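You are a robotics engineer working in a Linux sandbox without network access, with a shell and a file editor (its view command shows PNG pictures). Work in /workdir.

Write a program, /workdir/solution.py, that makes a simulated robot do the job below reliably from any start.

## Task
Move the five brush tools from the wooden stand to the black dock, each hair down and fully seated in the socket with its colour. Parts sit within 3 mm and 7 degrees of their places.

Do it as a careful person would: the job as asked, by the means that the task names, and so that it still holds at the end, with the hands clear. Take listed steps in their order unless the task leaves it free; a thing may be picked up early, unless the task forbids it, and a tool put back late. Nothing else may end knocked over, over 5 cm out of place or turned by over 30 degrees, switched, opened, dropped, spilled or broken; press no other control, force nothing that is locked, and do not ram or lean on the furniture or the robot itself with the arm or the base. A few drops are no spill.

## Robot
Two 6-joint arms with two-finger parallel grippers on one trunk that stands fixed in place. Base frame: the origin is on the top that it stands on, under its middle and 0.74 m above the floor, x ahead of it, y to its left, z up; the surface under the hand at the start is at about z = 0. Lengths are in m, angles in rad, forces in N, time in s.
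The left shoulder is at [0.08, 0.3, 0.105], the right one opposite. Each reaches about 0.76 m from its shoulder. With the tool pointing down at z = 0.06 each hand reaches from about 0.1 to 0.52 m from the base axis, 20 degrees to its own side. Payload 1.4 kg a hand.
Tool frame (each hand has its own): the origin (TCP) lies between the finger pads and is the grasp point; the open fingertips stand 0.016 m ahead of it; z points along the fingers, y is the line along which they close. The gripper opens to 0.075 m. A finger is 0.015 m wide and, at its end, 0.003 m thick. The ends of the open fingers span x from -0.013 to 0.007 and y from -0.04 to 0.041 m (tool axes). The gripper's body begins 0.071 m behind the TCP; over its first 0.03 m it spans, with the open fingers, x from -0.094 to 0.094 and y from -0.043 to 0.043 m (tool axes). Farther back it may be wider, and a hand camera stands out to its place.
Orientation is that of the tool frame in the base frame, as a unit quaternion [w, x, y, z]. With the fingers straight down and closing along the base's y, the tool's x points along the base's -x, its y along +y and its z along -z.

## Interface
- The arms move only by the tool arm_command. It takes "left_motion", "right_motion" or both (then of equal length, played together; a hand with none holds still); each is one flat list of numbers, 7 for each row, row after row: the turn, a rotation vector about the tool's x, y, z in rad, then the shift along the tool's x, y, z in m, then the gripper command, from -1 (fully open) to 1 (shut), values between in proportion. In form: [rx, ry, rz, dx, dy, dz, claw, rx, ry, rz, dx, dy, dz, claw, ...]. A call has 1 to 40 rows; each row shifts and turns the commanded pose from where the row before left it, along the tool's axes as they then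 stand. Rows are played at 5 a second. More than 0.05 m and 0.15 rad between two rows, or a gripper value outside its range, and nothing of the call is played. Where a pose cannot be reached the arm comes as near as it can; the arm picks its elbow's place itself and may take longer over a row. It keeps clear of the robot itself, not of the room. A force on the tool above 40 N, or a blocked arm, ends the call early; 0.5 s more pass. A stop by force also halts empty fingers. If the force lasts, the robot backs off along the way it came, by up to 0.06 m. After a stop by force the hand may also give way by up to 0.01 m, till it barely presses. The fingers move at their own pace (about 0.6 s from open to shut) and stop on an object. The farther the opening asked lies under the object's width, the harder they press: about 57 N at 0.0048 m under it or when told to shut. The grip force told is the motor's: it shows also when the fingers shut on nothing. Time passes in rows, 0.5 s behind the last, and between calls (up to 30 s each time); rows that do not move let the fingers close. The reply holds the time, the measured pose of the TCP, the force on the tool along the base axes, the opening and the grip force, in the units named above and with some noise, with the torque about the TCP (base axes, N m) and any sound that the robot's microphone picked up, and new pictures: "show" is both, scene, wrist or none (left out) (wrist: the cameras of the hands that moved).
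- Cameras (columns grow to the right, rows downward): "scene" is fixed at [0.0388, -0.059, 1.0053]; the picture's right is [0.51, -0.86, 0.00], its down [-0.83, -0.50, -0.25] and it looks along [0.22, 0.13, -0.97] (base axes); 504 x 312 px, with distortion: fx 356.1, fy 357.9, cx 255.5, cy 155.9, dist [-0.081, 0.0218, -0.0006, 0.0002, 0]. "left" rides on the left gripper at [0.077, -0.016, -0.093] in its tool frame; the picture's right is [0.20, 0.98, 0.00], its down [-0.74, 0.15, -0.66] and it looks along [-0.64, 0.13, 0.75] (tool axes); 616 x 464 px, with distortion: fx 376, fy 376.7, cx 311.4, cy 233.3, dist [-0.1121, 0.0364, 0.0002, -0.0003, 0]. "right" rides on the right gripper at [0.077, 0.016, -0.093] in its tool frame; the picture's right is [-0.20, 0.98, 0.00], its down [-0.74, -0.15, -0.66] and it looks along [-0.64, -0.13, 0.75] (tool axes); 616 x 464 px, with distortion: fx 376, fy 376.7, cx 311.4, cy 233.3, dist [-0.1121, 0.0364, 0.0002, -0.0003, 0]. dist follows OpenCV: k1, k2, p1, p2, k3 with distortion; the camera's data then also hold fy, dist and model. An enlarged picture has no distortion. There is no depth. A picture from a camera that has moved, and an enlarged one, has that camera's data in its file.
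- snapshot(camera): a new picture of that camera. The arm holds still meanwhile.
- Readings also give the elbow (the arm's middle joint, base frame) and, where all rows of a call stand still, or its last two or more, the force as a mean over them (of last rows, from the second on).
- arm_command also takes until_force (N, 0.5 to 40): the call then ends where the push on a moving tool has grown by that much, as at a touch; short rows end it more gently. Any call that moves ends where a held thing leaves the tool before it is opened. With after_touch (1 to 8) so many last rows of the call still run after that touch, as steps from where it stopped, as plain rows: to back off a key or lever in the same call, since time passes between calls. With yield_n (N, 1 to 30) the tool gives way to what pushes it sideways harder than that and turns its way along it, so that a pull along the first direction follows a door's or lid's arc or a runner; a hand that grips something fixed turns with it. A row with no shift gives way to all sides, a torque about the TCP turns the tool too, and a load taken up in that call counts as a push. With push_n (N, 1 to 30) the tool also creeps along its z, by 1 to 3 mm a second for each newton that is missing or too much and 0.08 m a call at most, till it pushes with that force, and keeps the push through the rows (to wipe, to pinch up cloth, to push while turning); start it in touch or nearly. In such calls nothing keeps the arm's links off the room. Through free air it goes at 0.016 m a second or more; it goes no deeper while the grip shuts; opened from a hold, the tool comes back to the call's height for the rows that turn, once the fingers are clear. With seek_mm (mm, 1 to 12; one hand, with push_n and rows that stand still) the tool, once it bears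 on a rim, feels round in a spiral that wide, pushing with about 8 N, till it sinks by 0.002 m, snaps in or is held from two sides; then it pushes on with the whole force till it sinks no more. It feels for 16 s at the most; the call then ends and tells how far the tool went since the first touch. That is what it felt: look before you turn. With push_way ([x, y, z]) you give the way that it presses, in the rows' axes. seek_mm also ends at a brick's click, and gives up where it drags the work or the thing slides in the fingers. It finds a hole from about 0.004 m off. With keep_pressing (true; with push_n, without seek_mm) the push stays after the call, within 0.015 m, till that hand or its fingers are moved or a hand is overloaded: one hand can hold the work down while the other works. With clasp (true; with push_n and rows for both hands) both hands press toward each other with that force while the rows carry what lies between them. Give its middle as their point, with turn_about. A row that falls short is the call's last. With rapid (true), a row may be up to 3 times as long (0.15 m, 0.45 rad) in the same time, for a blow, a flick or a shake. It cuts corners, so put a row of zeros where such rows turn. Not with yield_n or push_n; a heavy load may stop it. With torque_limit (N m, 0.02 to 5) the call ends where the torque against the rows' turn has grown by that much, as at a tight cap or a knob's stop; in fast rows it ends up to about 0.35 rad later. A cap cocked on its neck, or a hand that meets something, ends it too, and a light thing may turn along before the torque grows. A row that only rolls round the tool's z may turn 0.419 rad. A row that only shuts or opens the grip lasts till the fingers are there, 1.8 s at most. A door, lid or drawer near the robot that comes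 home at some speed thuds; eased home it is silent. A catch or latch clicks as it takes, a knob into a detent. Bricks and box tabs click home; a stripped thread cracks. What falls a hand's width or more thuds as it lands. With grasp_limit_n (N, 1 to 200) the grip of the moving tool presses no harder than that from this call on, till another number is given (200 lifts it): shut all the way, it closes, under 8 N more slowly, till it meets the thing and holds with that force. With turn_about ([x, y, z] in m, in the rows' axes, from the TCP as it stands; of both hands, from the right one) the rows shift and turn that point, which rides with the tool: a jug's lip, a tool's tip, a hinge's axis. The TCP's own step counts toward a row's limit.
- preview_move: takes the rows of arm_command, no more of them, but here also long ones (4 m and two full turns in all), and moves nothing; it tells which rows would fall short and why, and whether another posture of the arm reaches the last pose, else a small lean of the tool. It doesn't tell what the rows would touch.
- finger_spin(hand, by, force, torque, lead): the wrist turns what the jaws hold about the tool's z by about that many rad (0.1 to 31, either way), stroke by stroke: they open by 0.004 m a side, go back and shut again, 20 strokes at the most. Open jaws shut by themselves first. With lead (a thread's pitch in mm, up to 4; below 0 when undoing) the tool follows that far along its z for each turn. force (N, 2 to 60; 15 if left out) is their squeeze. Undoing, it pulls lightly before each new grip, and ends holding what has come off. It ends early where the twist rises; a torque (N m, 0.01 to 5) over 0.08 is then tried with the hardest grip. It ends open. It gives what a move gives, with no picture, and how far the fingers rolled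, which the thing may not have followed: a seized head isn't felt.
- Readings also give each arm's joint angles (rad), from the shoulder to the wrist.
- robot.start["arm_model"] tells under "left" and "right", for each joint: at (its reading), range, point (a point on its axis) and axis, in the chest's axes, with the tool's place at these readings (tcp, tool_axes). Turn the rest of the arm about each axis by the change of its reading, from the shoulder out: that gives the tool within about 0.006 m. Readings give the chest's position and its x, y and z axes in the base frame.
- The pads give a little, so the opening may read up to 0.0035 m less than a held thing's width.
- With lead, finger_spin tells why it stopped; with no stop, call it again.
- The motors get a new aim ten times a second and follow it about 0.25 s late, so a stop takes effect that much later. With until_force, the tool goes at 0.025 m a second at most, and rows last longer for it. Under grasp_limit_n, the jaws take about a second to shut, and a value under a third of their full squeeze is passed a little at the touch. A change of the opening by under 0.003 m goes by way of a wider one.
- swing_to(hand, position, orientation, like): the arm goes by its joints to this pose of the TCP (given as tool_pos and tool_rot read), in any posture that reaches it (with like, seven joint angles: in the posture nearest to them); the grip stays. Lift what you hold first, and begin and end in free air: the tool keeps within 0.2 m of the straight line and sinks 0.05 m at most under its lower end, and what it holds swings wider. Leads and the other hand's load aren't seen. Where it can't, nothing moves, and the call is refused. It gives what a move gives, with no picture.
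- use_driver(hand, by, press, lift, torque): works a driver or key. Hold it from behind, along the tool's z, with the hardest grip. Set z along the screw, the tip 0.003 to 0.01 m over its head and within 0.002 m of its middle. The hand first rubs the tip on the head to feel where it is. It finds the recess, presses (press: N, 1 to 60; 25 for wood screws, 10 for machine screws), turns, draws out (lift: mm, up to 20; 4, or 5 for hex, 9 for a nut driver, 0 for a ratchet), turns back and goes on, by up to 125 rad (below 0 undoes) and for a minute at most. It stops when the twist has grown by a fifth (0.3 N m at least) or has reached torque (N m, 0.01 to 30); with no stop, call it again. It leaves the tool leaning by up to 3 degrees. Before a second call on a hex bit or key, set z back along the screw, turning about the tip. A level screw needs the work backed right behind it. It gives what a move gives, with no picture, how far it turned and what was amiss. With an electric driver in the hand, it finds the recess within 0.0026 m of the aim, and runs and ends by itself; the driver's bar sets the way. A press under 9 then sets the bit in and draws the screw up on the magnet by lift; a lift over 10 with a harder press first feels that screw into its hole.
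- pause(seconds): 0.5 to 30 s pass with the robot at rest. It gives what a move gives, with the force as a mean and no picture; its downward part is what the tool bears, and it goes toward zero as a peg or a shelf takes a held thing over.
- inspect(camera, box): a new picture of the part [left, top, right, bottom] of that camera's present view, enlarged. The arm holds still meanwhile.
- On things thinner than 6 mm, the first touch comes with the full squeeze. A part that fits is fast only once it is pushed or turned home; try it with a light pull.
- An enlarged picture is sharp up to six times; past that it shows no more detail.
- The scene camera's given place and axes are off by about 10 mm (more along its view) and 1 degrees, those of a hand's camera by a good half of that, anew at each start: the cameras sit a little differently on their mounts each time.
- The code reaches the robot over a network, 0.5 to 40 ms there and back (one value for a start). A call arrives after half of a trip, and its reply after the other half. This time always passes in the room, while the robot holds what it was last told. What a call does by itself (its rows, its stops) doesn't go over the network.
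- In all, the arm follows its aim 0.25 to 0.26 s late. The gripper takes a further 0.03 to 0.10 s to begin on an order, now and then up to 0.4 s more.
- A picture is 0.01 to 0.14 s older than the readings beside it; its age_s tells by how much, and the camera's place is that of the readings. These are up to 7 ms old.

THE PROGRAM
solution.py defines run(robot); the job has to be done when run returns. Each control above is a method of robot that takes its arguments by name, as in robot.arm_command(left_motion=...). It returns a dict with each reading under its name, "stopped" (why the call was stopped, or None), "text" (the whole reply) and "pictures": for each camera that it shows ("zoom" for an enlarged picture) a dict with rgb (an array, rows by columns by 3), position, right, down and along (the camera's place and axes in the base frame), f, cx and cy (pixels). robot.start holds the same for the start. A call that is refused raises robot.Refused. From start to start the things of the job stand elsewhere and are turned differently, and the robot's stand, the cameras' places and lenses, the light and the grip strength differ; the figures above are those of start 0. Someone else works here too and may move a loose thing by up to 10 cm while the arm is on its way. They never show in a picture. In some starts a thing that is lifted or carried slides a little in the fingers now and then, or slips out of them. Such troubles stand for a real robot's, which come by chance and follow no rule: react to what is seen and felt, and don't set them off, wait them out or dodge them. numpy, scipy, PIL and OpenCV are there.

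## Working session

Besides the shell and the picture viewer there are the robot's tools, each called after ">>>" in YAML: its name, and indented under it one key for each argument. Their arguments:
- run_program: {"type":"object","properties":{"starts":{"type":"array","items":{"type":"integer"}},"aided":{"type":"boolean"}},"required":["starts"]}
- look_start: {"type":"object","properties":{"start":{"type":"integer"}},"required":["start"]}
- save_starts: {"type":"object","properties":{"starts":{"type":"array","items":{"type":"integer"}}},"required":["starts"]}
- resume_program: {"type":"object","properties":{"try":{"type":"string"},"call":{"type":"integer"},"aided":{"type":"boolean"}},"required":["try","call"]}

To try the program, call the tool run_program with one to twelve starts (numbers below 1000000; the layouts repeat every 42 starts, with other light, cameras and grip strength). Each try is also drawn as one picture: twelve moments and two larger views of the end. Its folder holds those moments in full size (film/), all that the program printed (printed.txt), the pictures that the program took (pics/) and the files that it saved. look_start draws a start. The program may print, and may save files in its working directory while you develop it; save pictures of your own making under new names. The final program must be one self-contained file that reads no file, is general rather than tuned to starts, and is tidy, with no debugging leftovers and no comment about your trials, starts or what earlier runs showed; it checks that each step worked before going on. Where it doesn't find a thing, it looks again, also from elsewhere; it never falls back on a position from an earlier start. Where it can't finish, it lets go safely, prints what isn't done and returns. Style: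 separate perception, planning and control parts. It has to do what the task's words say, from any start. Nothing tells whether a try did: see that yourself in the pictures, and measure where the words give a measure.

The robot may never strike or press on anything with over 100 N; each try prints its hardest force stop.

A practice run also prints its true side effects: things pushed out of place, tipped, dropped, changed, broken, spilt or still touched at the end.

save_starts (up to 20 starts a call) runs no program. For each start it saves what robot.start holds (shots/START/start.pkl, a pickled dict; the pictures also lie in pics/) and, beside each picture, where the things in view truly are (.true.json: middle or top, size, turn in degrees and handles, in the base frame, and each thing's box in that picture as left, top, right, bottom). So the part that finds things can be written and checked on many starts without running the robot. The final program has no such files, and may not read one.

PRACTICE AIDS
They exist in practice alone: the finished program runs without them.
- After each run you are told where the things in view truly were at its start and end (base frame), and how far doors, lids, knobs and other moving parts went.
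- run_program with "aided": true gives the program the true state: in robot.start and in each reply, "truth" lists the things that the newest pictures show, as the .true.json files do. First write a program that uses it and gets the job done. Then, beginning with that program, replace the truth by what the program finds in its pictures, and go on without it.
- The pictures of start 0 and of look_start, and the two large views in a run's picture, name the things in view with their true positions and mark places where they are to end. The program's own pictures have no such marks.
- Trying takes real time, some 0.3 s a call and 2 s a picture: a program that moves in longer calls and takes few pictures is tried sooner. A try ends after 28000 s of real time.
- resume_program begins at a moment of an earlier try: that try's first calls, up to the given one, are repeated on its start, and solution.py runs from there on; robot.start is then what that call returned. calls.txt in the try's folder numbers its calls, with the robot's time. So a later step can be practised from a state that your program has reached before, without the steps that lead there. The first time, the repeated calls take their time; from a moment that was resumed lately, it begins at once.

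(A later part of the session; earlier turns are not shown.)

```bash
cd /workdir; cat src/i_lookout.py src/j_job.py; cat dev/exp_rescue.py dev/solution_rescue.py dev/solution_dev.py dev/P.py
```

```text
# ---------------------------------------------------------------- control: looking

OTHER = {"left": "right", "right": "left", "stand": "dock", "dock": "stand"}
LEAST_SCORE = 0.2
SURE_FIXTURE = 0.56
SURE_BLOCK = 0.4
LEAST_EDGES = 40
MOST_LOOKS = 45


class Lookout:
    """Points the hands' cameras at things and keeps the world up to date."""

    def __init__(self, arms, world):
        self.arms, self.world = arms, world
        self.unsure = {"dock", "stand"}

    def take(self, side):
        """The arm of that side, with the other one out of its way."""
        self.arms[OTHER[side]].park()
        return self.arms[side]

    def missing(self):
        held = [arm.colour for arm in self.arms.values()]
        return [colour for colour in COLOURS if colour not in self.world.seats and colour not in held]

    def look_at(self, side, points, choice, others=()):
        """A picture of the points from the best viewpoint, or from one of the next best; None if there is none."""
        arm = self.arms[side]
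        pose = next(itertools.islice(viewpoints(arm.kinematics, arm.view(), points, arm.tip, others), choice, None), None)
        if pose is None:
            return None
        if arm.load is None:
            arm.set_opening(FULL_OPENING)
        self.take(side).travel(pose)
        return arm.picture()

    def obstacles(self, arm, fixture):
        """What may hide parts of a fixture from a hand's camera."""
        held = [] if arm.load is None else brush_shape(arm.colour).placed(arm.pose @ arm.load).boxes
        return held + self.world.boxes(OTHER[fixture])

    def take_in(self, arm, picture, fixture, fit):
        """Updates the world and the arm's pose by a sighting, and moves the picture's camera to match."""
        tool = self.world.take_in(arm.side, arm.joints, fixture, inverse(arm.pose) @ fit.pose)
        arm.correction = tool @ inverse(arm.pose) @ arm.correction
        picture.pose = tool @ arm.mount

    def sight(self, arm, fixture):
        """Looks at a fixture whose place is about known, and at the brush in the hand."""
        picture, world = arm.picture(), self.world
        if arm.load is not None:
            brush = locate_held(picture, arm.colour, arm.pose, arm.pose @ arm.load, world.boxes(fixture))
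            arm.load = inverse(arm.pose) @ brush
        shape, guess, others = world.shape(fixture), world.pose(fixture), self.obstacles(arm, fixture)
        if len(expected_edges(picture, shape.placed(guess), others).points) < LEAST_EDGES:
            return picture
        fit = locate_fixture(picture, shape, guess, others, world.doubt(arm.side, arm.joints, fixture), arm.pose)
        if not is_sure(fit, SURE_FIXTURE):
            self.unsure.add(fixture)
            raise Setback(f"the {fixture} is not where it was")
        self.take_in(arm, picture, fixture, fit)
        return picture

    def sight_block(self, arm, colour, doubt=SEATED):
        """The pose of a brush that the hand is close to and that should be in its seat."""
        world, seat = self.world, self.world.seats[colour]
        picture = self.sight(arm, seat.fixture)
        fit = locate_block(picture, colour, world.seat_pose(seat), world.boxes(seat.fixture, colour), doubt)
        if not is_sure(fit, SURE_BLOCK):
            self.unsure.add(seat.fixture)
            raise Setback(f"the {colour} brush is not where it was")
        if seat.fixture == "stand":
            world.seats[colour] = seat._replace(yaw=yaw_of(inverse(world.pose("stand")) @ fit.pose))
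        return fit.pose

    def search(self, picture, fixture):
        """Where on the table a picture shows the fixture, or None."""
        if picture is None:
            return None
        if fixture in self.world.found:
            yaws = yaw_of(self.world.pose(fixture)) + np.radians(np.arange(-80, 80, 2))
        else:
            yaws = np.radians(np.arange(-180, 180 if fixture == "stand" else 0, 2))
        score, pose = search_table(picture, self.world.shape(fixture), yaws)
        return pose if score > LEAST_SCORE else None

    def clues(self, fixture):
        """Places where the fixture may be: where it was, then where views over the whole table show it."""
        sides = ["left", "right"]
        if fixture in self.world.found:
            yield self.world.pose(fixture)
        elif OTHER[fixture] in self.world.found and self.world.pose(OTHER[fixture])[1, 3] > 0:
            sides.reverse()
        for choice, side in itertools.product(range(3), sides):
            pose = self.search(self.look_at(side, half_table(self.arms[side].kinematics), choice), fixture)
            if pose is not None:
                yield pose

    def survey(self, fixture):
        """Finds a fixture and the brushes in it. A brush that shows from no side counts as missing."""
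        world = self.world
        colours = world.colours_in(fixture) + self.missing()
        expected = set(colours if fixture == "stand" else world.colours_in(fixture))
        for guess in self.clues(fixture):
            readings = []
            for choice in range(3):
                side = "left" if guess[1, 3] > 0 else "right"
                picture = self.look_at(side, fixture_points(fixture, guess), choice)
                guess = self.search(picture, fixture)
                if guess is None:
                    break
                blocks = self.read(self.arms[side], picture, fixture, guess, colours)
                readings += [] if blocks is None else [blocks]
                if readings and expected <= set().union(*readings):
                    break
            if readings:
                world.seats = {colour: seat for colour, seat in world.seats.items() if seat.fixture != fixture}
                world.seats.update({colour: Seat(fixture, *place) for blocks in readings for colour, place in blocks.items()})
                self.unsure.discard(fixture)
                return
        raise Setback(f"the {fixture} is not to be found")

    def read(self, arm, picture, fixture, guess, colours):
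        """Takes in the fixture that a picture shows near the guess. Returns its brushes, or None if it is unclear."""
        world, others = self.world, self.obstacles(arm, fixture)
        pose, labels = locate_fixture(picture, world.shape(fixture), guess, others).pose, world.labels
        if fixture == "dock" and fixture not in world.found:
            labels = read_labels(picture, pose, others)
            if labels is None:
                return None
        bare = stand_shape() if fixture == "stand" else dock_shape(labels)
        fit, blocks = read_fixture(picture, fixture, bare, pose, colours, others)
        if not is_sure(fit, SURE_FIXTURE):
            return None
        world.labels = labels
        if fixture not in world.found:
            world.put(fixture, fit.pose)
        self.take_in(arm, picture, fixture, fit)
        return blocks

    def find_loose(self, colour):
        """The pose of a brush that lies about, once views from two sides agree on it; else None."""
        world, seen = self.world, []
        others = world.boxes("stand") + world.boxes("dock")
        looks = looks_over_table(world.last_seen.get(colour, world.pose("stand")[:3, 3]))
        for _ in itertools.takewhile(lambda _: looks, range(MOST_LOOKS)):
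            points, choice = looks.pop(0)
            picture = self.look_at("left" if points[:, 1].mean() > 0 else "right", points, choice, others)
            for pose in () if picture is None else spot_loose(picture, colour, world.label_boxes(colour), others):
                if any(is_alike(pose, other) and math.dist(picture.eye, eye) > 0.07 for other, eye in seen):
                    world.last_seen[colour] = pose[:3, 3]
                    return pose
                if all(gap(pose, other)[0] > 0.04 for other, _ in seen):
                    looks[:0] = looks_around(pose[:3, 3], 0.04)
                seen.append((pose, picture.eye))
        return None

    def sight_loose(self, arm, colour, guess):
        """The pose of a loose brush that the hand is close to."""
        fit = locate_loose(arm.picture(), colour, guess, self.world.boxes("stand") + self.world.boxes("dock"))
        if not is_sure(fit, SURE_BLOCK):
            raise Setback(f"the {colour} brush does not lie where it seemed to")
        return fit.pose
# ---------------------------------------------------------------- control: the job

MOST_STEPS = 60
MOST_SETBACKS = 10  # in a row
MOST_EFFORTS = 10  # to recover one brush
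TOUCH = 15.0


class Job:
    """Takes the brushes one by one to their sockets, planning anew after every move and every setback."""

    def __init__(self, robot):
        self.arms = {side: Arm(robot, side) for side in MOUNTS}
        self.world = World({side: arm.kinematics for side, arm in self.arms.items()})
        self.lookout = Lookout(self.arms, self.world)
        self.barred, self.stance = [], None
        self.efforts = dict.fromkeys(COLOURS, 0)
        self.checked = False

    def planner(self):
        return Planner(self.world, {side: arm.mount for side, arm in self.arms.items()}, self.barred)

    def grasp(self, arm, colour, block, grip):
        """Lowers the open fingers around a block and shuts them on it."""
        pose = over_seat(arm.kinematics, block, grip, 0.0, 0.0)
        arm.aim(pose)
        arm.follow(straight(arm.pose, pose), until_force=TOUCH)
        arm.settle(pose, tolerance=0.001)
        arm.take_hold(colour, block, grip_width(grip_across(grip)))
        del self.world.seats[colour]

    def pick(self, arm, colour, grip):
        seat = self.world.seats[colour]
        self.stance = seat[:2], arm.side, grip_across(grip)
        arm.set_opening(grip_width(grip_across(grip)) + 2 * GRIP_ROOM)
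        arm.travel(before_seat(arm.kinematics, self.world.seat_pose(seat), grip, 0.06))
        block = self.lookout.sight_block(arm, colour)
        height = min(0.08, arm.pose[2, 3] - TOP - GRIP_HEIGHT)
        above, around = (over_seat(arm.kinematics, block, grip, step, 0.0) for step in (height, 0.025))
        arm.follow([above])
        arm.follow([around], until_force=TOUCH)
        arm.settle(around, tolerance=0.002)
        self.grasp(arm, colour, self.lookout.sight_block(arm, colour), grip)
        arm.rise(HOVER)

    def over(self, arm, seat, height):
        return over_seat(arm.kinematics, self.world.seat_pose(seat), inverse(arm.load), height, 0.01)

    def thread(self, arm, seat):
        """Brings the brush's hair and shaft down through the opening."""
        neighbours = self.world.boxes(seat.fixture)
        arm.travel(before_seat(arm.kinematics, self.world.seat_pose(seat), inverse(arm.load), HOVER + 0.004, neighbours))
        self.lookout.sight(arm, seat.fixture)
        arm.aim(self.over(arm, seat, ENTRY))
        pose = self.over(arm, seat, HOVER - 0.003)
        arm.follow([pose])
        arm.settle(pose, arm.tip, 0.0015)
        arm.follow([self.over(arm, seat, height) for height in (0.06, 0.045, 0.03, ENTRY)], until_force=TOUCH)

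    def push_home(self, arm, seat):
        """Lowers the tenon into the opening. Where it meets the rim, it tries a little ahead and behind."""
        for shift in (0, 0, 0.0025, -0.0025):
            self.lookout.sight(arm, seat.fixture)
            pose = self.over(arm, seat, ENTRY)
            arm.aim(pose)
            arm.settle(shifted(pose, shift * heading_of(pose)), moved(arm.load, (0, 0, -TENON[2])))
            arm.play(straight(arm.command, raised(arm.command, -ENTRY - 0.002), 0.004), until_force=TOUCH)
            if (arm.pose @ arm.load)[2, 3] - TOP < 0.002:
                return
            arm.rise(ENTRY + 0.002)
        raise Setback(f"the {arm.colour} brush does not go in")

    def place(self, arm, seat):
        """Seats the brush, lets go and looks at it; if it stands askew, it is gripped and seated again."""
        colour = arm.colour
        self.stance = seat[:2], arm.side, grip_across(inverse(arm.load))
        self.thread(arm, seat)
        for _ in range(3):
            self.push_home(arm, seat)
            grip, self.world.seats[colour] = inverse(arm.load), seat
            arm.let_go(arm.opening + 2 * GRIP_ROOM)
            arm.rise(0.03)
            block = self.lookout.sight_block(arm, colour, ASKEW)
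            if block[2, 3] - TOP < 0.002 and lean_of(block) < 0.06:
                return
            self.grasp(arm, colour, block, grip)
            arm.rise(ENTRY + 0.002)
        raise Setback(f"the {colour} brush does not stay seated")

    def gather(self, arm, colour, brush, hold, way_out):
        """Picks up a brush that lies about."""
        self.stance = colour, arm.side, hold.kind
        arm.set_opening(hold.width + 2 * GRIP_ROOM)
        arm.travel(backed(brush @ hold.grip, APPROACH))
        for distance in (0.035, 0.0):
            brush = self.lookout.sight_loose(arm, colour, brush)
            pose = backed(brush @ hold.grip, distance)
            arm.follow(straight(arm.pose, pose), until_force=TOUCH)
            arm.settle(pose, tolerance=0.0015)
        arm.take_hold(colour, brush, SHAFT if hold.kind == "ferrule" else grip_width(grip_across(hold.grip)))
        arm.follow(straight(arm.pose, shifted(arm.pose, way_out)), until_force=TOUCH)
        arm.rise(HOVER)

    def recover(self, colour, planner):
        """Searches for a brush that is in no seat and picks it up, if a hand can get at it."""
        brush, rescue = self.lookout.find_loose(colour), Rescue(planner, colour)
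        side, hold = (None, None) if brush is None else rescue.take(brush)
        self.efforts[colour] += 1 if hold else MOST_EFFORTS / 2
        if hold:
            self.checked = False
            self.gather(self.lookout.take(side), colour, brush, hold, rescue.way_out(brush, hold))

    def lay_down(self, arm, planner):
        """Lays the brush in the hand on a clear part of the table."""
        brush = Rescue(planner, arm.colour).clearing(arm.side, Hold("as held", inverse(arm.load), arm.opening, 0.0))
        if brush is None:
            raise Setback(f"there is no room for the {arm.colour} brush")
        pose = raised(brush @ inverse(arm.load), 0.025)
        arm.travel(pose)
        arm.settle(pose, tolerance=0.002)
        arm.play(straight(arm.command, raised(arm.command, -0.028), 0.005), until_force=TOUCH)
        self.world.last_seen[arm.colour] = brush[:3, 3]
        arm.let_go(arm.opening + 3 * GRIP_ROOM)
        arm.rise(0.06)

    def set_down(self, arm, planner):
        """Puts the brush in the hand into the best seat that its grip allows, else on the table."""
        seat = planner.refuge(arm.colour, arm.side, inverse(arm.load), -0.01)[1]
        if seat is None:
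            self.lay_down(arm, planner)
        else:
            self.place(arm, seat)

    def step(self):
        """Does what is next to do. Returns False if nothing is left that can be done."""
        for fixture in sorted(self.lookout.unsure, reverse=True):
            self.lookout.survey(fixture)
        planner = self.planner()
        holding = [side for side, arm in self.arms.items() if arm.load is not None]
        lost = [colour for colour in self.lookout.missing() if self.efforts[colour] < MOST_EFFORTS]
        fallen = [colour for colour in lost if colour in self.world.last_seen and self.efforts[colour] < MOST_EFFORTS / 2]
        if holding:
            self.set_down(self.lookout.take(holding[0]), planner)
        elif fallen:
            self.recover(fallen[0], planner)
        elif move := planner.next_move():
            self.checked, arm = False, self.lookout.take(move.side)
            self.pick(arm, move.colour, move.grip)
            self.place(arm, move.target)
        elif not self.checked:
            self.checked = True
            self.lookout.unsure.update(("dock", "stand") if self.lookout.missing() else ("dock",))
        elif lost:
            self.recover(lost[0], planner)
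        else:
            return False
        return True

    def take_back(self, setback):
        """Notes a setback and takes the hands up and out of whatever they are at."""
        print(f"Trying again: {setback}")
        self.barred.append(self.stance)
        if isinstance(setback, Slip):
            self.world.last_seen[setback.colour] = setback.place
            self.lookout.unsure.update(("dock", "stand"))
        for arm in self.arms.values():
            with contextlib.suppress(Setback):
                arm.rise(0.06 if arm.load is None else HOVER)

    def finish(self):
        """Empties the hands, takes them clear and tells how far the job got."""
        for side, arm in self.arms.items():
            with contextlib.suppress(Setback):
                if arm.load is not None:
                    self.lay_down(self.lookout.take(side), self.planner())
        for arm in self.arms.values():
            with contextlib.suppress(Setback):
                arm.park()
        left = [colour for colour in COLOURS if not self.world.is_home(colour)]
        print(f"Not in the dock: {', '.join(left)}" if left else "All five brushes are seated in their sockets.")

    def work(self):
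        setbacks = 0
        for _ in range(MOST_STEPS):
            try:
                if setbacks == MOST_SETBACKS or not self.step():
                    break
                setbacks = 0
            except Setback as setback:
                setbacks += 1
                self.take_back(setback)
        self.finish()


def run(robot):
    Job(robot).work()
"""Practice only: the full job, with each brush let go once somewhere along its first carry."""
import dbg,P
from P import *
DONE=set();thread=P.Job.thread;COUNT=3
def dropping(job,arm,seat):
    w=job.world
    if arm.colour not in DONE and len(DONE)<COUNT:
        DONE.add(arm.colour);rng=np.random.default_rng(int(abs(w.state[24])*1e6))
        if len(DONE)>1 or rng.random()<0.7:
            end=before_seat(arm.kinematics,w.seat_pose(seat),inverse(arm.load),HOVER+0.004,w.boxes(seat.fixture))
            start,arm.correction=arm.pose,np.eye(4);way=air_way(arm.kinematics,start,end,arm.tip,*arm.spheres())
            arm.follow(way[:rng.integers(1,len(way)+1)]);dbg.log('PRACTICE DROP',arm.colour);arm.work_fingers(0.05);arm.work_fingers(0)
    thread(job,arm,seat)
P.Job.thread=dropping
run=dbg.run
import sys
sys.path.insert(0,'/workdir/dev')
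from exp_rescue import run
import sys
sys.path.insert(0,'/workdir/dev')
from dbg import run
import glob,pickle,json,sys,time
from scipy.optimize import least_squares
for _f in sorted(glob.glob('/workdir/src/*.py')): exec(compile(open(_f).read(),_f,'exec'))
np.set_printoptions(suppress=True,linewidth=200,precision=2)
def draw(picture,shapes,others=(),scale=2,reach=3,im=None):
    if im is None: im=cv2.resize((picture.rgb[:,:,::-1]**0.8*255).astype(np.uint8),None,fx=scale,fy=scale,interpolation=cv2.INTER_CUBIC)
    for sh in shapes:
        e=expected_edges(picture,sh,others);px=e.pixels
        if not len(px): continue
        d,f=find_edges(picture,e,reach)
        for p,dd,ff in zip(px,d,f):
            c=(0,255,0) if ff and abs(dd)<1.5 else (0,165,255) if ff else (255,0,255)
            cv2.circle(im,tuple(np.int32(((p+0.5)*scale-0.5)*16)),20,c,-1,cv2.LINE_AA,4)
    return im
def tool_of(r,a):
    q=r[a+'_tool_rot'];return frame(Rotation.from_quat([*q[1:],q[0]]).as_matrix(),r[a+'_tool_pos'])
def fmt(s): return str(np.round(np.r_[np.degrees(s[:3]),np.array(s[3:])*1e3],1))
def sheet(path,ims,cols):
    ims=list(ims)
    while len(ims)%cols: ims.append(np.zeros_like(ims[0]))
    cv2.imwrite(path,np.vstack([np.hstack(ims[r:r+cols]) for r in range(0,len(ims),cols)]))
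```

```bash
cd /workdir; cat dev/dbg.py dev/story.sh dev/t15.py dev/replay.py; ls runs/016_start11 runs/024_start5 | head -60
```

```text
"""Dev wrapper: runs src with logging to dbg.txt, overlays and a record of all replies."""
import P,traceback,functools,os
from P import *
LOG=[];REC=[];CUR={'n':0,'t':0,'pic':None}
def log(*a): LOG.append('[%d %.0f] '%(CUR['n'],CUR['t'])+' '.join(map(str,a)))
class Proxy:
    def __init__(s,r):
        s.r=r;s.start=dict(r.start);s.Refused=r.Refused;s.start['pictures']=dict(s.start.get('pictures',{}))
        for a in('left','right'):
            if a not in s.start['pictures']: s.start['pictures'][a]=r.snapshot(camera=a)['pictures'][a]
        REC.append(('start',{},s.start))
    def __getattr__(s,n):
        def f(**k):
            rep=getattr(s.r,n)(**k);CUR['n']+=1;CUR['t']=rep.get('t',CUR['t']);REC.append((n,k,rep))
            if rep.get('stopped'): log('STOPPED',rep['stopped'])
            snd=[l for l in rep.get('text','').split('\n') if 'sound' in l.lower() or 'hear' in l.lower()]
            if snd: log('SOUND',snd)
            return rep
        return f
def wrap(owner,name,after=None,before=None):
    if not hasattr(owner,name): return
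    f=getattr(owner,name)
    def g(*a,**k):
        if before: before(*a,**k)
        try: r=f(*a,**k)
        except P.Setback as e:
            if not hasattr(e,'logged'): e.logged=1;log('SETBACK in',name,':',e)
            raise
        if after: after(r,*a,**k)
        return r
    setattr(owner,name,g)
def overlay(p,shape,others):
    if not SAVE: return
    p._im=draw(p,[shape],others,1.0,im=getattr(p,'_im',None));cv2.imwrite('o%03d.jpg'%CUR['n'],p._im)
SAVE=True
def a_fix(r,p,shape,guess,others,*a): log('  fixture %.2f %d'%(r.share,r.count),fmt(offset(guess,r.pose)));p._im=None;overlay(p,shape.placed(r.pose),others);FIX.append((CUR['n'],p.pose,p.hidden.astype(bool),shape,guess,others,tuple(r)))
HELD=[];FIX=[]
def a_held(r,p,c,tool,guess,others):
    tr=[(x['centre'],x['tilt']) for x in REC[-1][2].get('truth',[]) if x['name'].startswith(c)]
    log('  held',fmt(offset(tool,r@inverse(guess)@tool)),'lean %.1f'%np.degrees(lean_of(r)),tr)
    HELD.append((CUR['n'],c,inverse(tool)@p.pose,tool,inverse(tool)@guess,CUR.get('G')))
wrap(P.Job,'grasp',after=lambda r,job,arm,*a:CUR.update(G=arm.load))
def a_block(r,p,c,guess,others,*a):
    if not CUR.get('quiet'): log('  block',c,'%.2f %d'%(r.share,r.count),fmt(offset(guess,r.pose)))
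def b_rb(*a): CUR['quiet']=1
def a_rb(r,*a): CUR['quiet']=0;log('  blocks',{c:(int(i),round(np.degrees(f)%180)) for c,(i,f) in r.items()})
def a_play(r,arm,cmds,**k): log('    play',arm.side[0],len(cmds),'z %.4f'%arm.pose[2,3],'lag',fmt(np.r_[offset(arm.command,arm.read_pose)[:3],arm.read_pose[:3,3]-arm.command[:3,3]]),arm.reading('wrist_force'),arm.opening,k or '')
def a_settle(r,arm,pose,point=(0,0,0),*a,**k): log('  settled',np.round((moved(arm.pose,point)-moved(pose,point))*1e3,1),'%.1f'%np.degrees(gap(arm.pose,pose)[1]))
wrap(P,'locate_fixture',a_fix);wrap(P,'locate_held',a_held);wrap(P,'locate_block',a_block);wrap(P,'read_blocks',a_rb,b_rb)
wrap(P,'locate_mount',lambda r,d,m,o:log('  mount %.2f'%r.share,fmt(offset(m,r.pose))))
wrap(P,'search_table',lambda r,*a:log('  table %.2f'%r[0],np.round(r[1][:2,3],3).tolist(),'%.0f'%np.degrees(yaw_of(r[1]))))
wrap(P,'read_labels',lambda r,*a:log('  labels',r))
wrap(P.Planner,'next_move',lambda m,*a:log('MOVE',m and (m.colour,m.side,grip_across(m.grip),round(np.degrees(math.acos(-m.grip[2,2]))),m.target.fixture,int(m.target.index))))
wrap(P.Planner,'refuge',lambda m,*a:a[-1]<0 and log('REFUGE',m))
def pz(b): return b is not None and (np.round(b[:3,3],3).tolist(),'axis',np.round(b[:3,2],2).tolist(),'xz %.2f'%b[2,0])
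def tr_of(c): return [(x['centre'],x['tilt'],x['yaw']) for x in REC[-1][2].get('truth',[]) if x['name'].startswith(c)]
def a_spot(r,p,c,*a): log('  spot',[pz(b) for b in r],tr_of(c));p._im=None;overlay(p,sum((head_shape(c).placed(b) for b in r),Shape()),a[-1])
wrap(P,'spot_loose',a_spot);wrap(P,'locate_loose',lambda r,p,c,*a:log('  loose',np.round(moved(r.pose,(0,0,-.011)),4).tolist(),tr_of(c)))
wrap(P.Rescue,'take',lambda r,R,b:log('TAKE',r[0],r[1] and (r[1].kind,round(np.degrees(tilt_of(r[1].grip))),'w %.3f cost %.2f'%(r[1].width,R.access(r[0],b,r[1])))))
wrap(P.Rescue,'clearing',lambda r,*a:log('CLEARING',pz(r)));wrap(P.Rescue,'way_out',lambda r,*a:log('  way out',np.round(r,3).tolist()))
wrap(P.Arm,'play',a_play);wrap(P.Arm,'settle',a_settle)
for n in('travel','aim','follow','take_hold'): wrap(P.Arm,n)
for C in(P.Job,P.Lookout):
  for n in dir(C):
    if n[0]!='_' and n not in('take','take_in','over','missing','obstacles','search','clues','step','read','work','planner') and callable(getattr(C,n)): wrap(C,n,before=functools.partial(lambda n,*a,**k:log(n.upper(),*[x for x in a if isinstance(x,(str,int))]),n))
def run(robot):
    t0=time.time()
    try: P.run(Proxy(robot))
    except BaseException: log(traceback.format_exc());print(traceback.format_exc()[-110:])
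    finally:
        open('dbg.txt','w').write('\n'.join(LOG)+'\n')
        for n,k,r in REC:
            for p in r.get('pictures',{}).values(): p['rgb']=np.asarray(p['rgb'],np.uint8)
        pickle.dump(REC,open('rec.pkl','wb'));pickle.dump(HELD,open('held.pkl','wb'));pickle.dump([(*x[:2],np.packbits(x[2]),*x[3:]) for x in FIX],open('fix.pkl','wb'));print('real %.0f s'%(time.time()-t0),'setbacks',sum('SETBACK' in l for l in LOG))
#!/bin/bash
# short story of the rescues in runs
for d in "$@"; do echo "== $d"; grep -E "\] (TAKE |CLEAR|REFUGE|SETBACK|PRACTICE|STOPPED|LOOK_AT|Traceback|MOVE)|spot" $d/dbg.txt | sed -E "s/Seat\(fixture=//; s/, yaw=.*//; s/np.float64//; s/the force on the tool changed by as much as was asked/force/; s/; the commanded pose.*//; s/stopped in //; s/PRACTICE //; s/ brush has slipped.*//; s/\[([0-9]+) [0-9]+\]/\1/; s/'axis'.*//; s/([0-9]\.[0-9]{2})[0-9]{3,}/\1/g; s/'//g" | awk '/LOOK_AT/{n++;next} /spot/{next} /SETBACK in play : the [a-z]*$/{next} /SETBACK in follow : row/{next} {if(n)printf "(%d looks) ",n; n=0; printf "%s | ",$0} END{print ""}'; done
from P import *
from multiprocessing import Pool
J=[]
for f in sorted(glob.glob('/workdir/runs/016*/drops.pkl')):
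    seen=[]
    for o in pickle.load(open(f,'rb')):
        if o['colour'] not in seen: seen.append(o['colour'])
        for c in seen[-2:] if len(sys.argv)<2 else seen: J.append((f.split('/')[3],o,c))
def one(k):
    run,o,c=J[k];w=World({});w.state=o['state'];w.seats=o['seats'];w.labels=list(COLOURS);w.found={'stand','dock'}
    p=hand_picture(o['data'],o['tool'],o['mount'],o['op']);t0=time.time();oth=w.boxes('stand')+w.boxes('dock')
    F=locate_fallen(p,c,w.label_boxes(c),oth);dt=time.time()-t0;tr=[t for t in o['all'] if t['name'].startswith(c)];out=[]
    for sc,pose in F:
        cen=moved(pose,(0,0,-0.011));d=np.linalg.norm(cen-tr[0]['centre']) if tr else 9
        ok=d<0.03 and abs(np.degrees(lean_of(pose))-tr[0]['tilt'])<20
        out.append((sc,ok,d,round(np.degrees(lean_of(pose)))))
        if sc>0.7 or ok:
            im=draw(p,[held_shape(c,moved(inverse(pose),p.eye)).placed(pose)],oth,1.0);cv2.line(im,*[tuple(np.int32(p.project(moved(pose,(0,0,z))))) for z in(0,-.0635)],(0,255,255),1)
            u,v=np.clip(np.int32(p.project(cen)),90,p.size-90);im=im[v-90:v+90,u-90:u+90].copy();cv2.putText(im,'%d %.2f %s'%(k,sc,'' if ok else 'X'),(2,14),0,.5,(255,0,255),2)
            cv2.imwrite('/workdir/tmp/f_%s_%03d_%d.png'%('ok' if ok else 'bad',k,len(out)),im)
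    vis=bool(tr) and bool(p.shows(p.project(np.array([tr[0]['centre']])))[0])
    return k,run,c,vis,out,dt
if __name__=='__main__':
    R=Pool(2).map(one,range(len(J)),1)
    good=[o for r in R for o in r[4] if o[1]];bad=[o[0] for r in R for o in r[4] if not o[1]]
    print(len(R),'visible',sum(r[3] for r in R),'found',len(good),'scores',np.percentile([g[0] for g in good],[0,10,25,50,100]),'dist',np.percentile([g[2] for g in good],[50,90])*1e3)
    print('bad',len(bad),np.sort(bad)[::-1][:20],'time',np.mean([r[5] for r in R]),max(r[5] for r in R))
    print('missed',[(r[0],r[2][0]) for r in R if r[3] and not any(o[1] for o in r[4])])
"""Re-runs the sightings of a recorded run through the present EKF and fits."""
from P import *
import P
def load(run):
    R=pickle.load(open(f'/workdir/runs/{run}/rec.pkl','rb'));F=pickle.load(open(f'/workdir/runs/{run}/fix.pkl','rb'));return R,F
def replay(run,show=True):
    R,F=load(run);st=R[0][2];K={a:Kinematics(st['arm_model'][a],np.array(st['chest position'])) for a in MOUNTS};w=World(K)
    SIG=[];last={};calls={};M={a:(MOUNTS[a],0) for a in MOUNTS};corr={};rows=[];ims=[]
    for f in F: calls.setdefault(f[0],[]).append(f)
    rep=st
    for n,(name,k,r) in enumerate(R):
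        if name!='snapshot': rep=r;continue
        a=k['camera'];data=r['pictures'][a];op=rep[a+'_opening']
        if op>0.073 and M[a][1]<0.93:
            f=locate_mount(data,MOUNTS[a],op)
            if f.share>M[a][1]: M[a]=f.pose,f.share
        if n not in calls: continue
        _,cam,hid,shape,guess,others,fit,*_=calls[n][-1];survey=len(calls[n])>1
        for b in list(shape.boxes)+list(others): b.__dict__.setdefault('outlined',True)
        if shape.boxes[0].surface=='dark': d=dock_shape(COLOURS);shape=Shape(d.boxes+shape.boxes[4:],d.lines,d.spots)
        fx='stand' if shape.boxes[0].surface=='wood' else 'dock';j=K[a].solve(tool_of(rep,a));tool=K[a].true_pose(j)
        p=hand_picture(data,tool,M[a][0],op);T=p.pose@inverse(cam);others=[b.placed(T) for b in others]
        if survey:
            f=locate_fixture(p,shape,T@fit[0],others)
            if fx not in w.found and f.share>0.75: w.put(fx,f.pose)
            if fx not in w.found: continue
        else: f=locate_fixture(p,shape,w.pose(fx),others,w.doubt(a,j,fx),tool)
        e=offset(w.tool_from(a,j,fx,w.state),inverse(f.pose)@tool);S=w.doubt(a,j,fx);m=e@np.linalg.solve(S,e)
        if show: print(n,a[0],fx,'S' if survey else ' ','%.2f %d (was %.2f)'%(f.share,f.count,fit[1]),fmt(e),'m %.0f'%m,'dock',np.round(w.state[27:29],4)*1e3 if survey else '')
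        rows.append((n,survey,fx,f.share,f.count,m,*e))
        if f.share<0.72: cv2.imwrite('/workdir/tmp/r%s_%03d.jpg'%(run.split('start')[1],n),draw(p,[shape.placed(f.pose)],others,1.0))
        if is_sure(f,0.75): SIG.append((a,j,fx,inverse(tool)@f.pose,survey,op,n))
        if is_sure(f,0.62): w.take_in(a,j,fx,inverse(tool)@f.pose)
    print(run,np.round(w.state[:24]*([57.3]*9+[1e3]*3+[57.3]*9+[1e3]*3),1).tolist() if show else '')
    pickle.dump(SIG,open(f'/workdir/tmp/sig_{run}.pkl','wb'))
    return rows
if __name__=='__main__':
    for r in sys.argv[1:]: replay(r)
runs/016_start11:
calls.txt
d0_0.jpg
d0_1.jpg
d0_2.jpg
d1_0.jpg
d1_1.jpg
d1_2.jpg
d2_0.jpg
d2_1.jpg
d2_2.jpg
d3_0.jpg
d3_1.jpg
d3_2.jpg
d4_0.jpg
d4_1.jpg
d4_2.jpg
dbg.txt
drops.pkl
film
film.png
fix.pkl
held.pkl
o005.jpg
o007.jpg
o012.jpg
o015.jpg
o018.jpg
o035.jpg
o038.jpg
o057.jpg
o061.jpg
o078.jpg
o082.jpg
o099.jpg
o103.jpg
pics
printed.txt
rec.pkl
solution.py

runs/024_start5:
calls.txt
dbg.txt
film
film.png
fix.pkl
held.pkl
o005.jpg
o010.jpg
o012.jpg
o015.jpg
o026.jpg
o029.jpg
o031.jpg
o035.jpg
o039.jpg
o042.jpg
o044.jpg
o046.jpg
```

```bash
cd /workdir; for r in runs/024*; do echo $r; grep -n -i "slipped\|PRACTICE" $r/dbg.txt | head -12; done; grep -n -i "slip" runs/014_start4/printed.txt runs/017_start137/printed.txt; cat dev/rescuetest.py
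```

```text
runs/024_start11
60:[23 49] PRACTICE DROP yellow
64:[27 54] SETBACK in play : the yellow brush has slipped out of the fingers
189:[79 177] PRACTICE DROP red
194:[83 182] SETBACK in play : the red brush has slipped out of the fingers
297:[124 266] PRACTICE DROP white
301:[128 271] SETBACK in play : the white brush has slipped out of the fingers
runs/024_start18
58:[21 44] PRACTICE DROP yellow
62:[25 49] SETBACK in play : the yellow brush has slipped out of the fingers
337:[163 423] PRACTICE DROP red
342:[167 428] SETBACK in play : the red brush has slipped out of the fingers
500:[232 614] SETBACK in play : the red brush has slipped out of the fingers
647:[292 751] PRACTICE DROP green
651:[296 756] SETBACK in play : the green brush has slipped out of the fingers
892:[402 1031] SETBACK in play : the green brush has slipped out of the fingers
974:[426 1094] SETBACK in play : the white brush has slipped out of the fingers
runs/024_start20
105:[44 75] PRACTICE DROP red
110:[48 80] SETBACK in play : the red brush has slipped out of the fingers
477:[213 439] PRACTICE DROP green
482:[217 444] SETBACK in play : the green brush has slipped out of the fingers
runs/024_start27
102:[43 86] PRACTICE DROP yellow
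106:[47 91] SETBACK in play : the yellow brush has slipped out of the fingers
236:[101 194] PRACTICE DROP red
240:[105 198] SETBACK in play : the red brush has slipped out of the fingers
runs/024_start33
104:[45 93] PRACTICE DROP red
109:[49 98] SETBACK in play : the red brush has slipped out of the fingers
417:[197 555] PRACTICE DROP green
422:[201 560] SETBACK in play : the green brush has slipped out of the fingers
runs/024_start5
57:[19 41] PRACTICE DROP yellow
61:[23 46] SETBACK in play : the yellow brush has slipped out of the fingers
308:[148 446] PRACTICE DROP red
312:[152 450] SETBACK in play : the red brush has slipped out of the fingers
425:[198 570] SETBACK in play : the red brush has slipped out of the fingers
664:[314 840] PRACTICE DROP green
669:[318 845] SETBACK in play : the green brush has slipped out of the fingers
runs/014_start4/printed.txt:7:Trying again: the white brush has slipped out of the fingers
runs/017_start137/printed.txt:1:Trying again: the white brush has slipped out of the fingers
from plantest import *
from multiprocessing import Pool
def one(k):
    rng=np.random.default_rng(k);i=k%42;w,d=world_of(i)
    order=rng.permutation(5);n=rng.integers(0,5)
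    for j in order[:n]: w.seats[COLOURS[j]]=w.goal(COLOURS[j])
    c=COLOURS[order[n]];del w.seats[c];sol=w.solids()
    while 1:
        x,y=rng.normal((0.28,-0.05),(0.11,0.17));q=rng.integers(4);rot=Rotation.from_euler("zyz",(q*np.pi/2,np.pi/2,rng.uniform(0,6.28))).as_matrix()
        b=frame(rot,(x,y,BLOCK[q%2]/2));pts=np.vstack([bx.placed(b).corners() for bx in brush_shape(c).boxes])
        if x>0.07 and min(s_.distance(pts).min() for s_ in sol)>0 and leaf_dist(d,pts).min()>0 and min(np.hypot(x-.06,abs(y)-.3),np.hypot(x,y))>0.08: break
    t0=time.time();R=Rescue(Planner(w,MOUNTS,[]),c);t1=time.time();out=[];near=9;ok=False
    for _ in range(3):
        side,h=R.take(b)
        if side is None: out.append('NONE');break
        mid,r=hand_spheres(MOUNTS[side],0.05);near=min(near,*[(leaf_dist(d,moved(backed(b@h.grip,bk),mid))-r).min() for bk in(0,.08)])
        out.append('%s %s t%d c%.1f'%(side[0],h.kind,round(np.degrees(tilt_of(h.grip))),R.access(side,b,h)))
        cost,seat=R.planner.refuge(c,side,h.grip,-0.01)
        if seat: out.append('>%s %.1f'%(seat.fixture,cost));ok=True;break
        b=R.clearing(side,h)
        if b is None: out.append('NOCLEAR');break
        out.append('lay(%.2f,%.2f)'%(*b[:2,3],))
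    return k,ok,'(%.2f,%.2f) gap %.3f'%(x,y,min(s_.distance(pts).min() for s_ in sol)),' '.join(out),'leaf %.3f'%near,'%.0f+%.0fs'%(t1-t0,time.time()-t1)
if __name__=='__main__':
    R=Pool(2).map(one,range(int(sys.argv[1]),int(sys.argv[2])),1)
    for r in R: print(*r)
    print(sum(r[1] for r in R),len(R))
```

```bash
cd /workdir; grep -n -B14 -A3 "slipped" runs/014_start4/dbg.txt | cut -c1-200 | head -40; echo; ls runs/018_start137 runs/019_start137 | head -5;  grep -n -B12 -A3 "slipped" runs/019_start137/dbg.txt | cut -c1-200 | head -40
```

```text
511-[229 457]   settled [-0.7  0.5 -0. ] 0.2
512-[229 457] SIGHT_BLOCK white
513-[229 457] SIGHT dock
514-[230 457]   fixture 0.89 481 [ 0.  -0.1  0.1  0.5 -1.  -0.2]
515-[230 457]   block white 0.96 79 [ 0.  -0.  -0.1  0.1 -0.  -0. ]
516-[230 457] GRASP white
517-[231 459]     play r 2 z 0.1034 lag [ 0.2 -0.1 -0.1 -1.1 -0.3 -0.5] [0.2, 0.4, -0.3] 0.0481 {'until_force': 15.0}
518-[232 460]     play r 1 z 0.1040 lag [ 0.2 -0.1 -0.1 -1.1 -0.4 -0.2] [0.1, 0.4, -0.8] 0.0481 
519-[232 460]   settled [-0.4 -0.2  0. ] 0.1
520-[233 461]     play r 3 z 0.1042 lag [ 0.1  0.   0.  -1.1  0.7 -0. ] [-0.8, -0.2, 0.6] 0.035 
521-[234 463]     play r 7 z 0.1788 lag [-0.1  0.1 -0.1 -1.6  0.3 -0.9] [-0.6, -1.0, -1.6] 0.035 
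522-[234 463] PLACE
523-[234 463] THREAD
524-[235 465] SOUND ['heard: thud']
525:[235 465] SETBACK in play : the white brush has slipped out of the fingers
526-[235 465] WITHDRAW
527-[235 465] MOVE ('green', 'left', 1, 25, 'dock', 2)
528-[236 467] STOPPED stopped in row 1 (right hand): the held thing left the tool; the commanded pose is now the measured one

runs/018_start137:
calls.txt
dbg.txt
film
film.png
```

```bash
cd /workdir; for s in 5 18 33; do dev/story.sh runs/024_start$s | cut -c1-2500; done
```

```text
== runs/024_start5
(4 looks) 10 MOVE (yellow, right, 1, 30, dock, 1) | 19 DROP yellow | (12 looks) 54 TAKE right (deep, -80, w 0.028 cost 0.46) | 57 SETBACK in sight_loose : the yellow brush does not lie where it seemed to | (5 looks) 73 TAKE right (shallow, 100, w 0.036 cost 0.73) | 75 SETBACK in sight_loose : the yellow brush does not lie where it seemed to | (7 looks) 92 TAKE left (deep, 100, w 0.036 cost 0.82) | 101 REFUGE (inf, None) | 101 CLEARING ([0.254, 0.33, 0.014],  | (4 looks) 115 TAKE left (deep, 50, w 0.036 cost 0.23) | 124 REFUGE (1.21, stand, index=0 | 137 MOVE (red, right, 1, 20, dock, 0) | 148 DROP red | (6 looks) 167 TAKE right (deep, -80, w 0.036 cost 1.31) | 177 REFUGE (inf, None) | 177 CLEARING ([0.18, -0.389, 0.018],  | (2 looks) 186 TAKE right (shallow, -80, w 0.028 cost 0.62) | 196 STOPPED row 10 (right hand): the held thing left the tool | (14 looks) 238 TAKE right (shallow, -90, w 0.042 cost 2.19) | 247 SETBACK in take_hold : the red brush is not in the fingers | (3 looks) 254 TAKE right (shallow, -90, w 0.042 cost 3.20) | 263 SETBACK in take_hold : the red brush is not in the fingers | (3 looks) 270 TAKE right (shallow, -90, w 0.042 cost 4.19) | 279 SETBACK in take_hold : the red brush is not in the fingers | 280 MOVE (yellow, right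, 0, 25, dock, 1) | 303 MOVE (green, right, 0, 20, dock, 2) | 314 DROP green | (26 looks) 389 TAKE None None | 389 MOVE (white, right, 0, 20, dock, 4) | 412 MOVE (blue, right, 0, 20, dock, 3) | 432 MOVE None | (5 looks) 445 MOVE None | (3 looks) 452 TAKE right (shallow, -80, w 0.042 cost 5.18) | 460 SETBACK in take_hold : the red brush is not in the fingers | 461 MOVE None | (4 looks) 472 MOVE None | (4 looks) 480 TAKE right (shallow, -80, w 0.042 cost 6.17) | 488 SETBACK in take_hold : the red brush is not in the fingers | 489 MOVE None | (4 looks) 500 MOVE None | (3 looks) 506 TAKE right (ferrule, -90, w 0.007 cost 2.60) | 512 STOPPED row 2 (right hand): force | 513 MOVE None | (11 looks) 547 MOVE None | (3 looks) 553 TAKE right (ferrule, -90, w 0.007 cost 3.67) | 560 STOPPED row 2 (right hand): force | 561 MOVE None | (11 looks) 595 MOVE None | (3 looks) 601 TAKE right (ferrule, -90, w 0.007 cost 4.57) | 607 STOPPED row 2 (right hand): force | 608 MOVE None | (11 looks) 642 MOVE None | (30 looks) 722 TAKE None None | 722 MOVE None | 
== runs/024_start18
(4 looks) 10 MOVE (yellow, right, 0, 30, dock, 1) | 21 DROP yellow | (12 looks) 56 TAKE left (deep, 50, w 0.028 cost 0.48) | 60 SETBACK in sight_loose : the yellow brush does not lie where it seemed to | (5 looks) 74 TAKE left (deep, 50, w 0.028 cost 1.49) | 78 SETBACK in sight_loose : the yellow brush does not lie where it seemed to | (3 looks) 86 TAKE left (deep, 50, w 0.028 cost 2.38) | 92 SETBACK in sight_loose : the yellow brush does not lie where it seemed to | (5 looks) 106 TAKE right (deep, 120, w 0.028 cost 0.46) | 115 REFUGE (inf, None) | 115 CLEARING ([0.22, -0.371, 0.018],  | (3 looks) 127 TAKE right (deep, 70, w 0.028 cost 0.12) | 136 REFUGE (1.56, stand, index=0 | 153 MOVE (red, right, 1, 20, dock, 0) | 163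 DROP red | (8 looks) 186 TAKE right (deep, -80, w 0.036 cost 0.02) | 191 STOPPED row 2 (right hand): force | (3 looks) 198 TAKE right (shallow, -80, w 0.036 cost 0.62) | 207 REFUGE (inf, None) | 207 CLEARING ([0.18, -0.389, 0.014],  | (2 looks) 216 TAKE right (deep, 50, w 0.036 cost 1.23) | 217 SETBACK in follow : the arm cannot go that way | (2 looks) 222 TAKE right (shallow, -90, w 0.036 cost 0.60) | 230 STOPPED row 11 (right hand): the held thing left the tool | (6 looks) 249 TAKE right (ferrule, -90, w 0.007 cost 0.70) | 257 REFUGE (inf, None) | 257 CLEARING ([0.18, -0.389, 0.014],  | 262 MOVE (yellow, right, 1, 25, dock, 1) | 283 MOVE (green, right, 0, 20, dock, 2) | 292 DROP green | (10 looks) 320 TAKE right (shallow, 130, w 0.036 cost 2.93) | 328 REFUGE (inf, None) | 328 CLEARING ([0.22, -0.411, 0.018],  | 330 STOPPED row 6 (right hand): force | (2 looks) 337 TAKE right (deep, 50, w 0.028 cost 0.23) | 349 SETBACK in follow : the arm cannot go that way | 350 REFUGE (inf, None) | 350 CLEARING ([0.22, -0.389, 0.018],  | 353 STOPPED row 6 (right hand): the arm was blocked (forearm on something outside) | (2 looks) 360 TAKE right (deep, 50, w 0.028 cost 1.23) | 367 STOPPED row 2 (right hand): the arm was blocked (forearm on something outside) | (2 looks) 372 TAKE right (shallow, -90, w 0.028 cost 0.60) | 380 REFUGE (inf, None) | 380 CLEARING ([0.22, -0.389, 0.018],  | 383 STOPPED row 6 (right hand): force | (2 looks) 390 TAKE right (shallow, -90, w 0.028 cost 0.60) | 399 REFUGE (inf, None) | 399 CLEARING ([0.22, -0.389, 0.018],  | 401 STOPPED row 1 (right hand): the held thing left the tool | (5 looks) 415 MOVE (white, right, 0, 20, dock, 4) | 424 STOPPED row 19 (right hand): the held thing left the tool | (23 looks) 476 Traceback (most 
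== runs/024_start33
(4 looks) 11 MOVE (yellow, right, 0, 20, dock, 1) | 35 MOVE (red, right, 0, 20, dock, 0) | 45 DROP red | (13 looks) 84 TAKE right (deep, 110, w 0.028 cost 0.28) | 86 SETBACK in sight_loose : the red brush does not lie where it seemed to | (6 looks) 101 TAKE right (deep, 50, w 0.036 cost 1.83) | 106 SETBACK in sight_loose : the red brush does not lie where it seemed to | (2 looks) 112 TAKE right (deep, 50, w 0.036 cost 2.70) | 118 SETBACK in sight_loose : the red brush does not lie where it seemed to | (7 looks) 136 TAKE right (shallow, -90, w 0.036 cost 0.96) | 147 REFUGE (inf, None) | 147 CLEARING ([0.18, -0.389, 0.014],  | 151 STOPPED row 6 (right hand): force | (3 looks) 160 TAKE right (shallow, 90, w 0.036 cost 0.60) | 168 REFUGE (inf, None) | 168 CLEARING ([0.22, -0.389, 0.014],  | 175 MOVE (green, right, 0, 20, dock, 2) | 177 SETBACK in sight : the stand is not where it was | (3 looks) 185 MOVE (green, right, 1, 20, dock, 2) | 197 DROP green | (13 looks) 230 TAKE right (deep, 90, w 0.036 cost 0.02) | 235 SETBACK in sight_loose : the green brush does not lie where it seemed to | (4 looks) 244 TAKE right (shallow, 90, w 0.036 cost 0.60) | 248 SETBACK in sight_loose : the green brush does not lie where it seemed to | (4 looks) 257 TAKE right (deep, 90, w 0.036 cost 1.02) | 261 SETBACK in sight_loose : the green brush does not lie where it seemed to | (4 looks) 270 TAKE right (shallow, 90, w 0.036 cost 1.60) | 275 SETBACK in sight_loose : the green brush does not lie where it seemed to | (4 looks) 284 TAKE right (deep, 90, w 0.036 cost 2.03) | 288 SETBACK in sight_loose : the green brush does not lie where it seemed to | 289 MOVE (white, right, 0, 20, dock, 4) | 316 MOVE (blue, right, 1, 20, dock, 3) | 342 MOVE None | (4 looks) 353 MOVE None | (3 looks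) 359 TAKE right (shallow, -90, w 0.036 cost 0.60) | 368 REFUGE (inf, None) | 368 CLEARING ([0.18, -0.389, 0.014],  | 374 MOVE None | (4 looks) 386 MOVE None | (2 looks) 390 TAKE right (shallow, -90, w 0.036 cost 0.60) | 401 REFUGE (inf, None) | 401 CLEARING ([0.18, -0.389, 0.014],  | 404 STOPPED row 6 (right hand): force | 407 MOVE None | (4 looks) 418 MOVE None | (3 looks) 424 TAKE right (shallow, -90, w 0.036 cost 0.60) | 433 REFUGE (inf, None) | 433 CLEARING ([0.22, -0.389, 0.014],  | 438 MOVE None | (4 looks) 449 MOVE None | (3 looks) 455 TAKE right (shallow, -90, w 0.036 cost 0.60) | 465 REFUGE (inf, None) | 465 CLEARING ([0.22, -0.389, 0.014],  | 468 STOPPED row 6 (right hand): force | 471 MOVE None 
```

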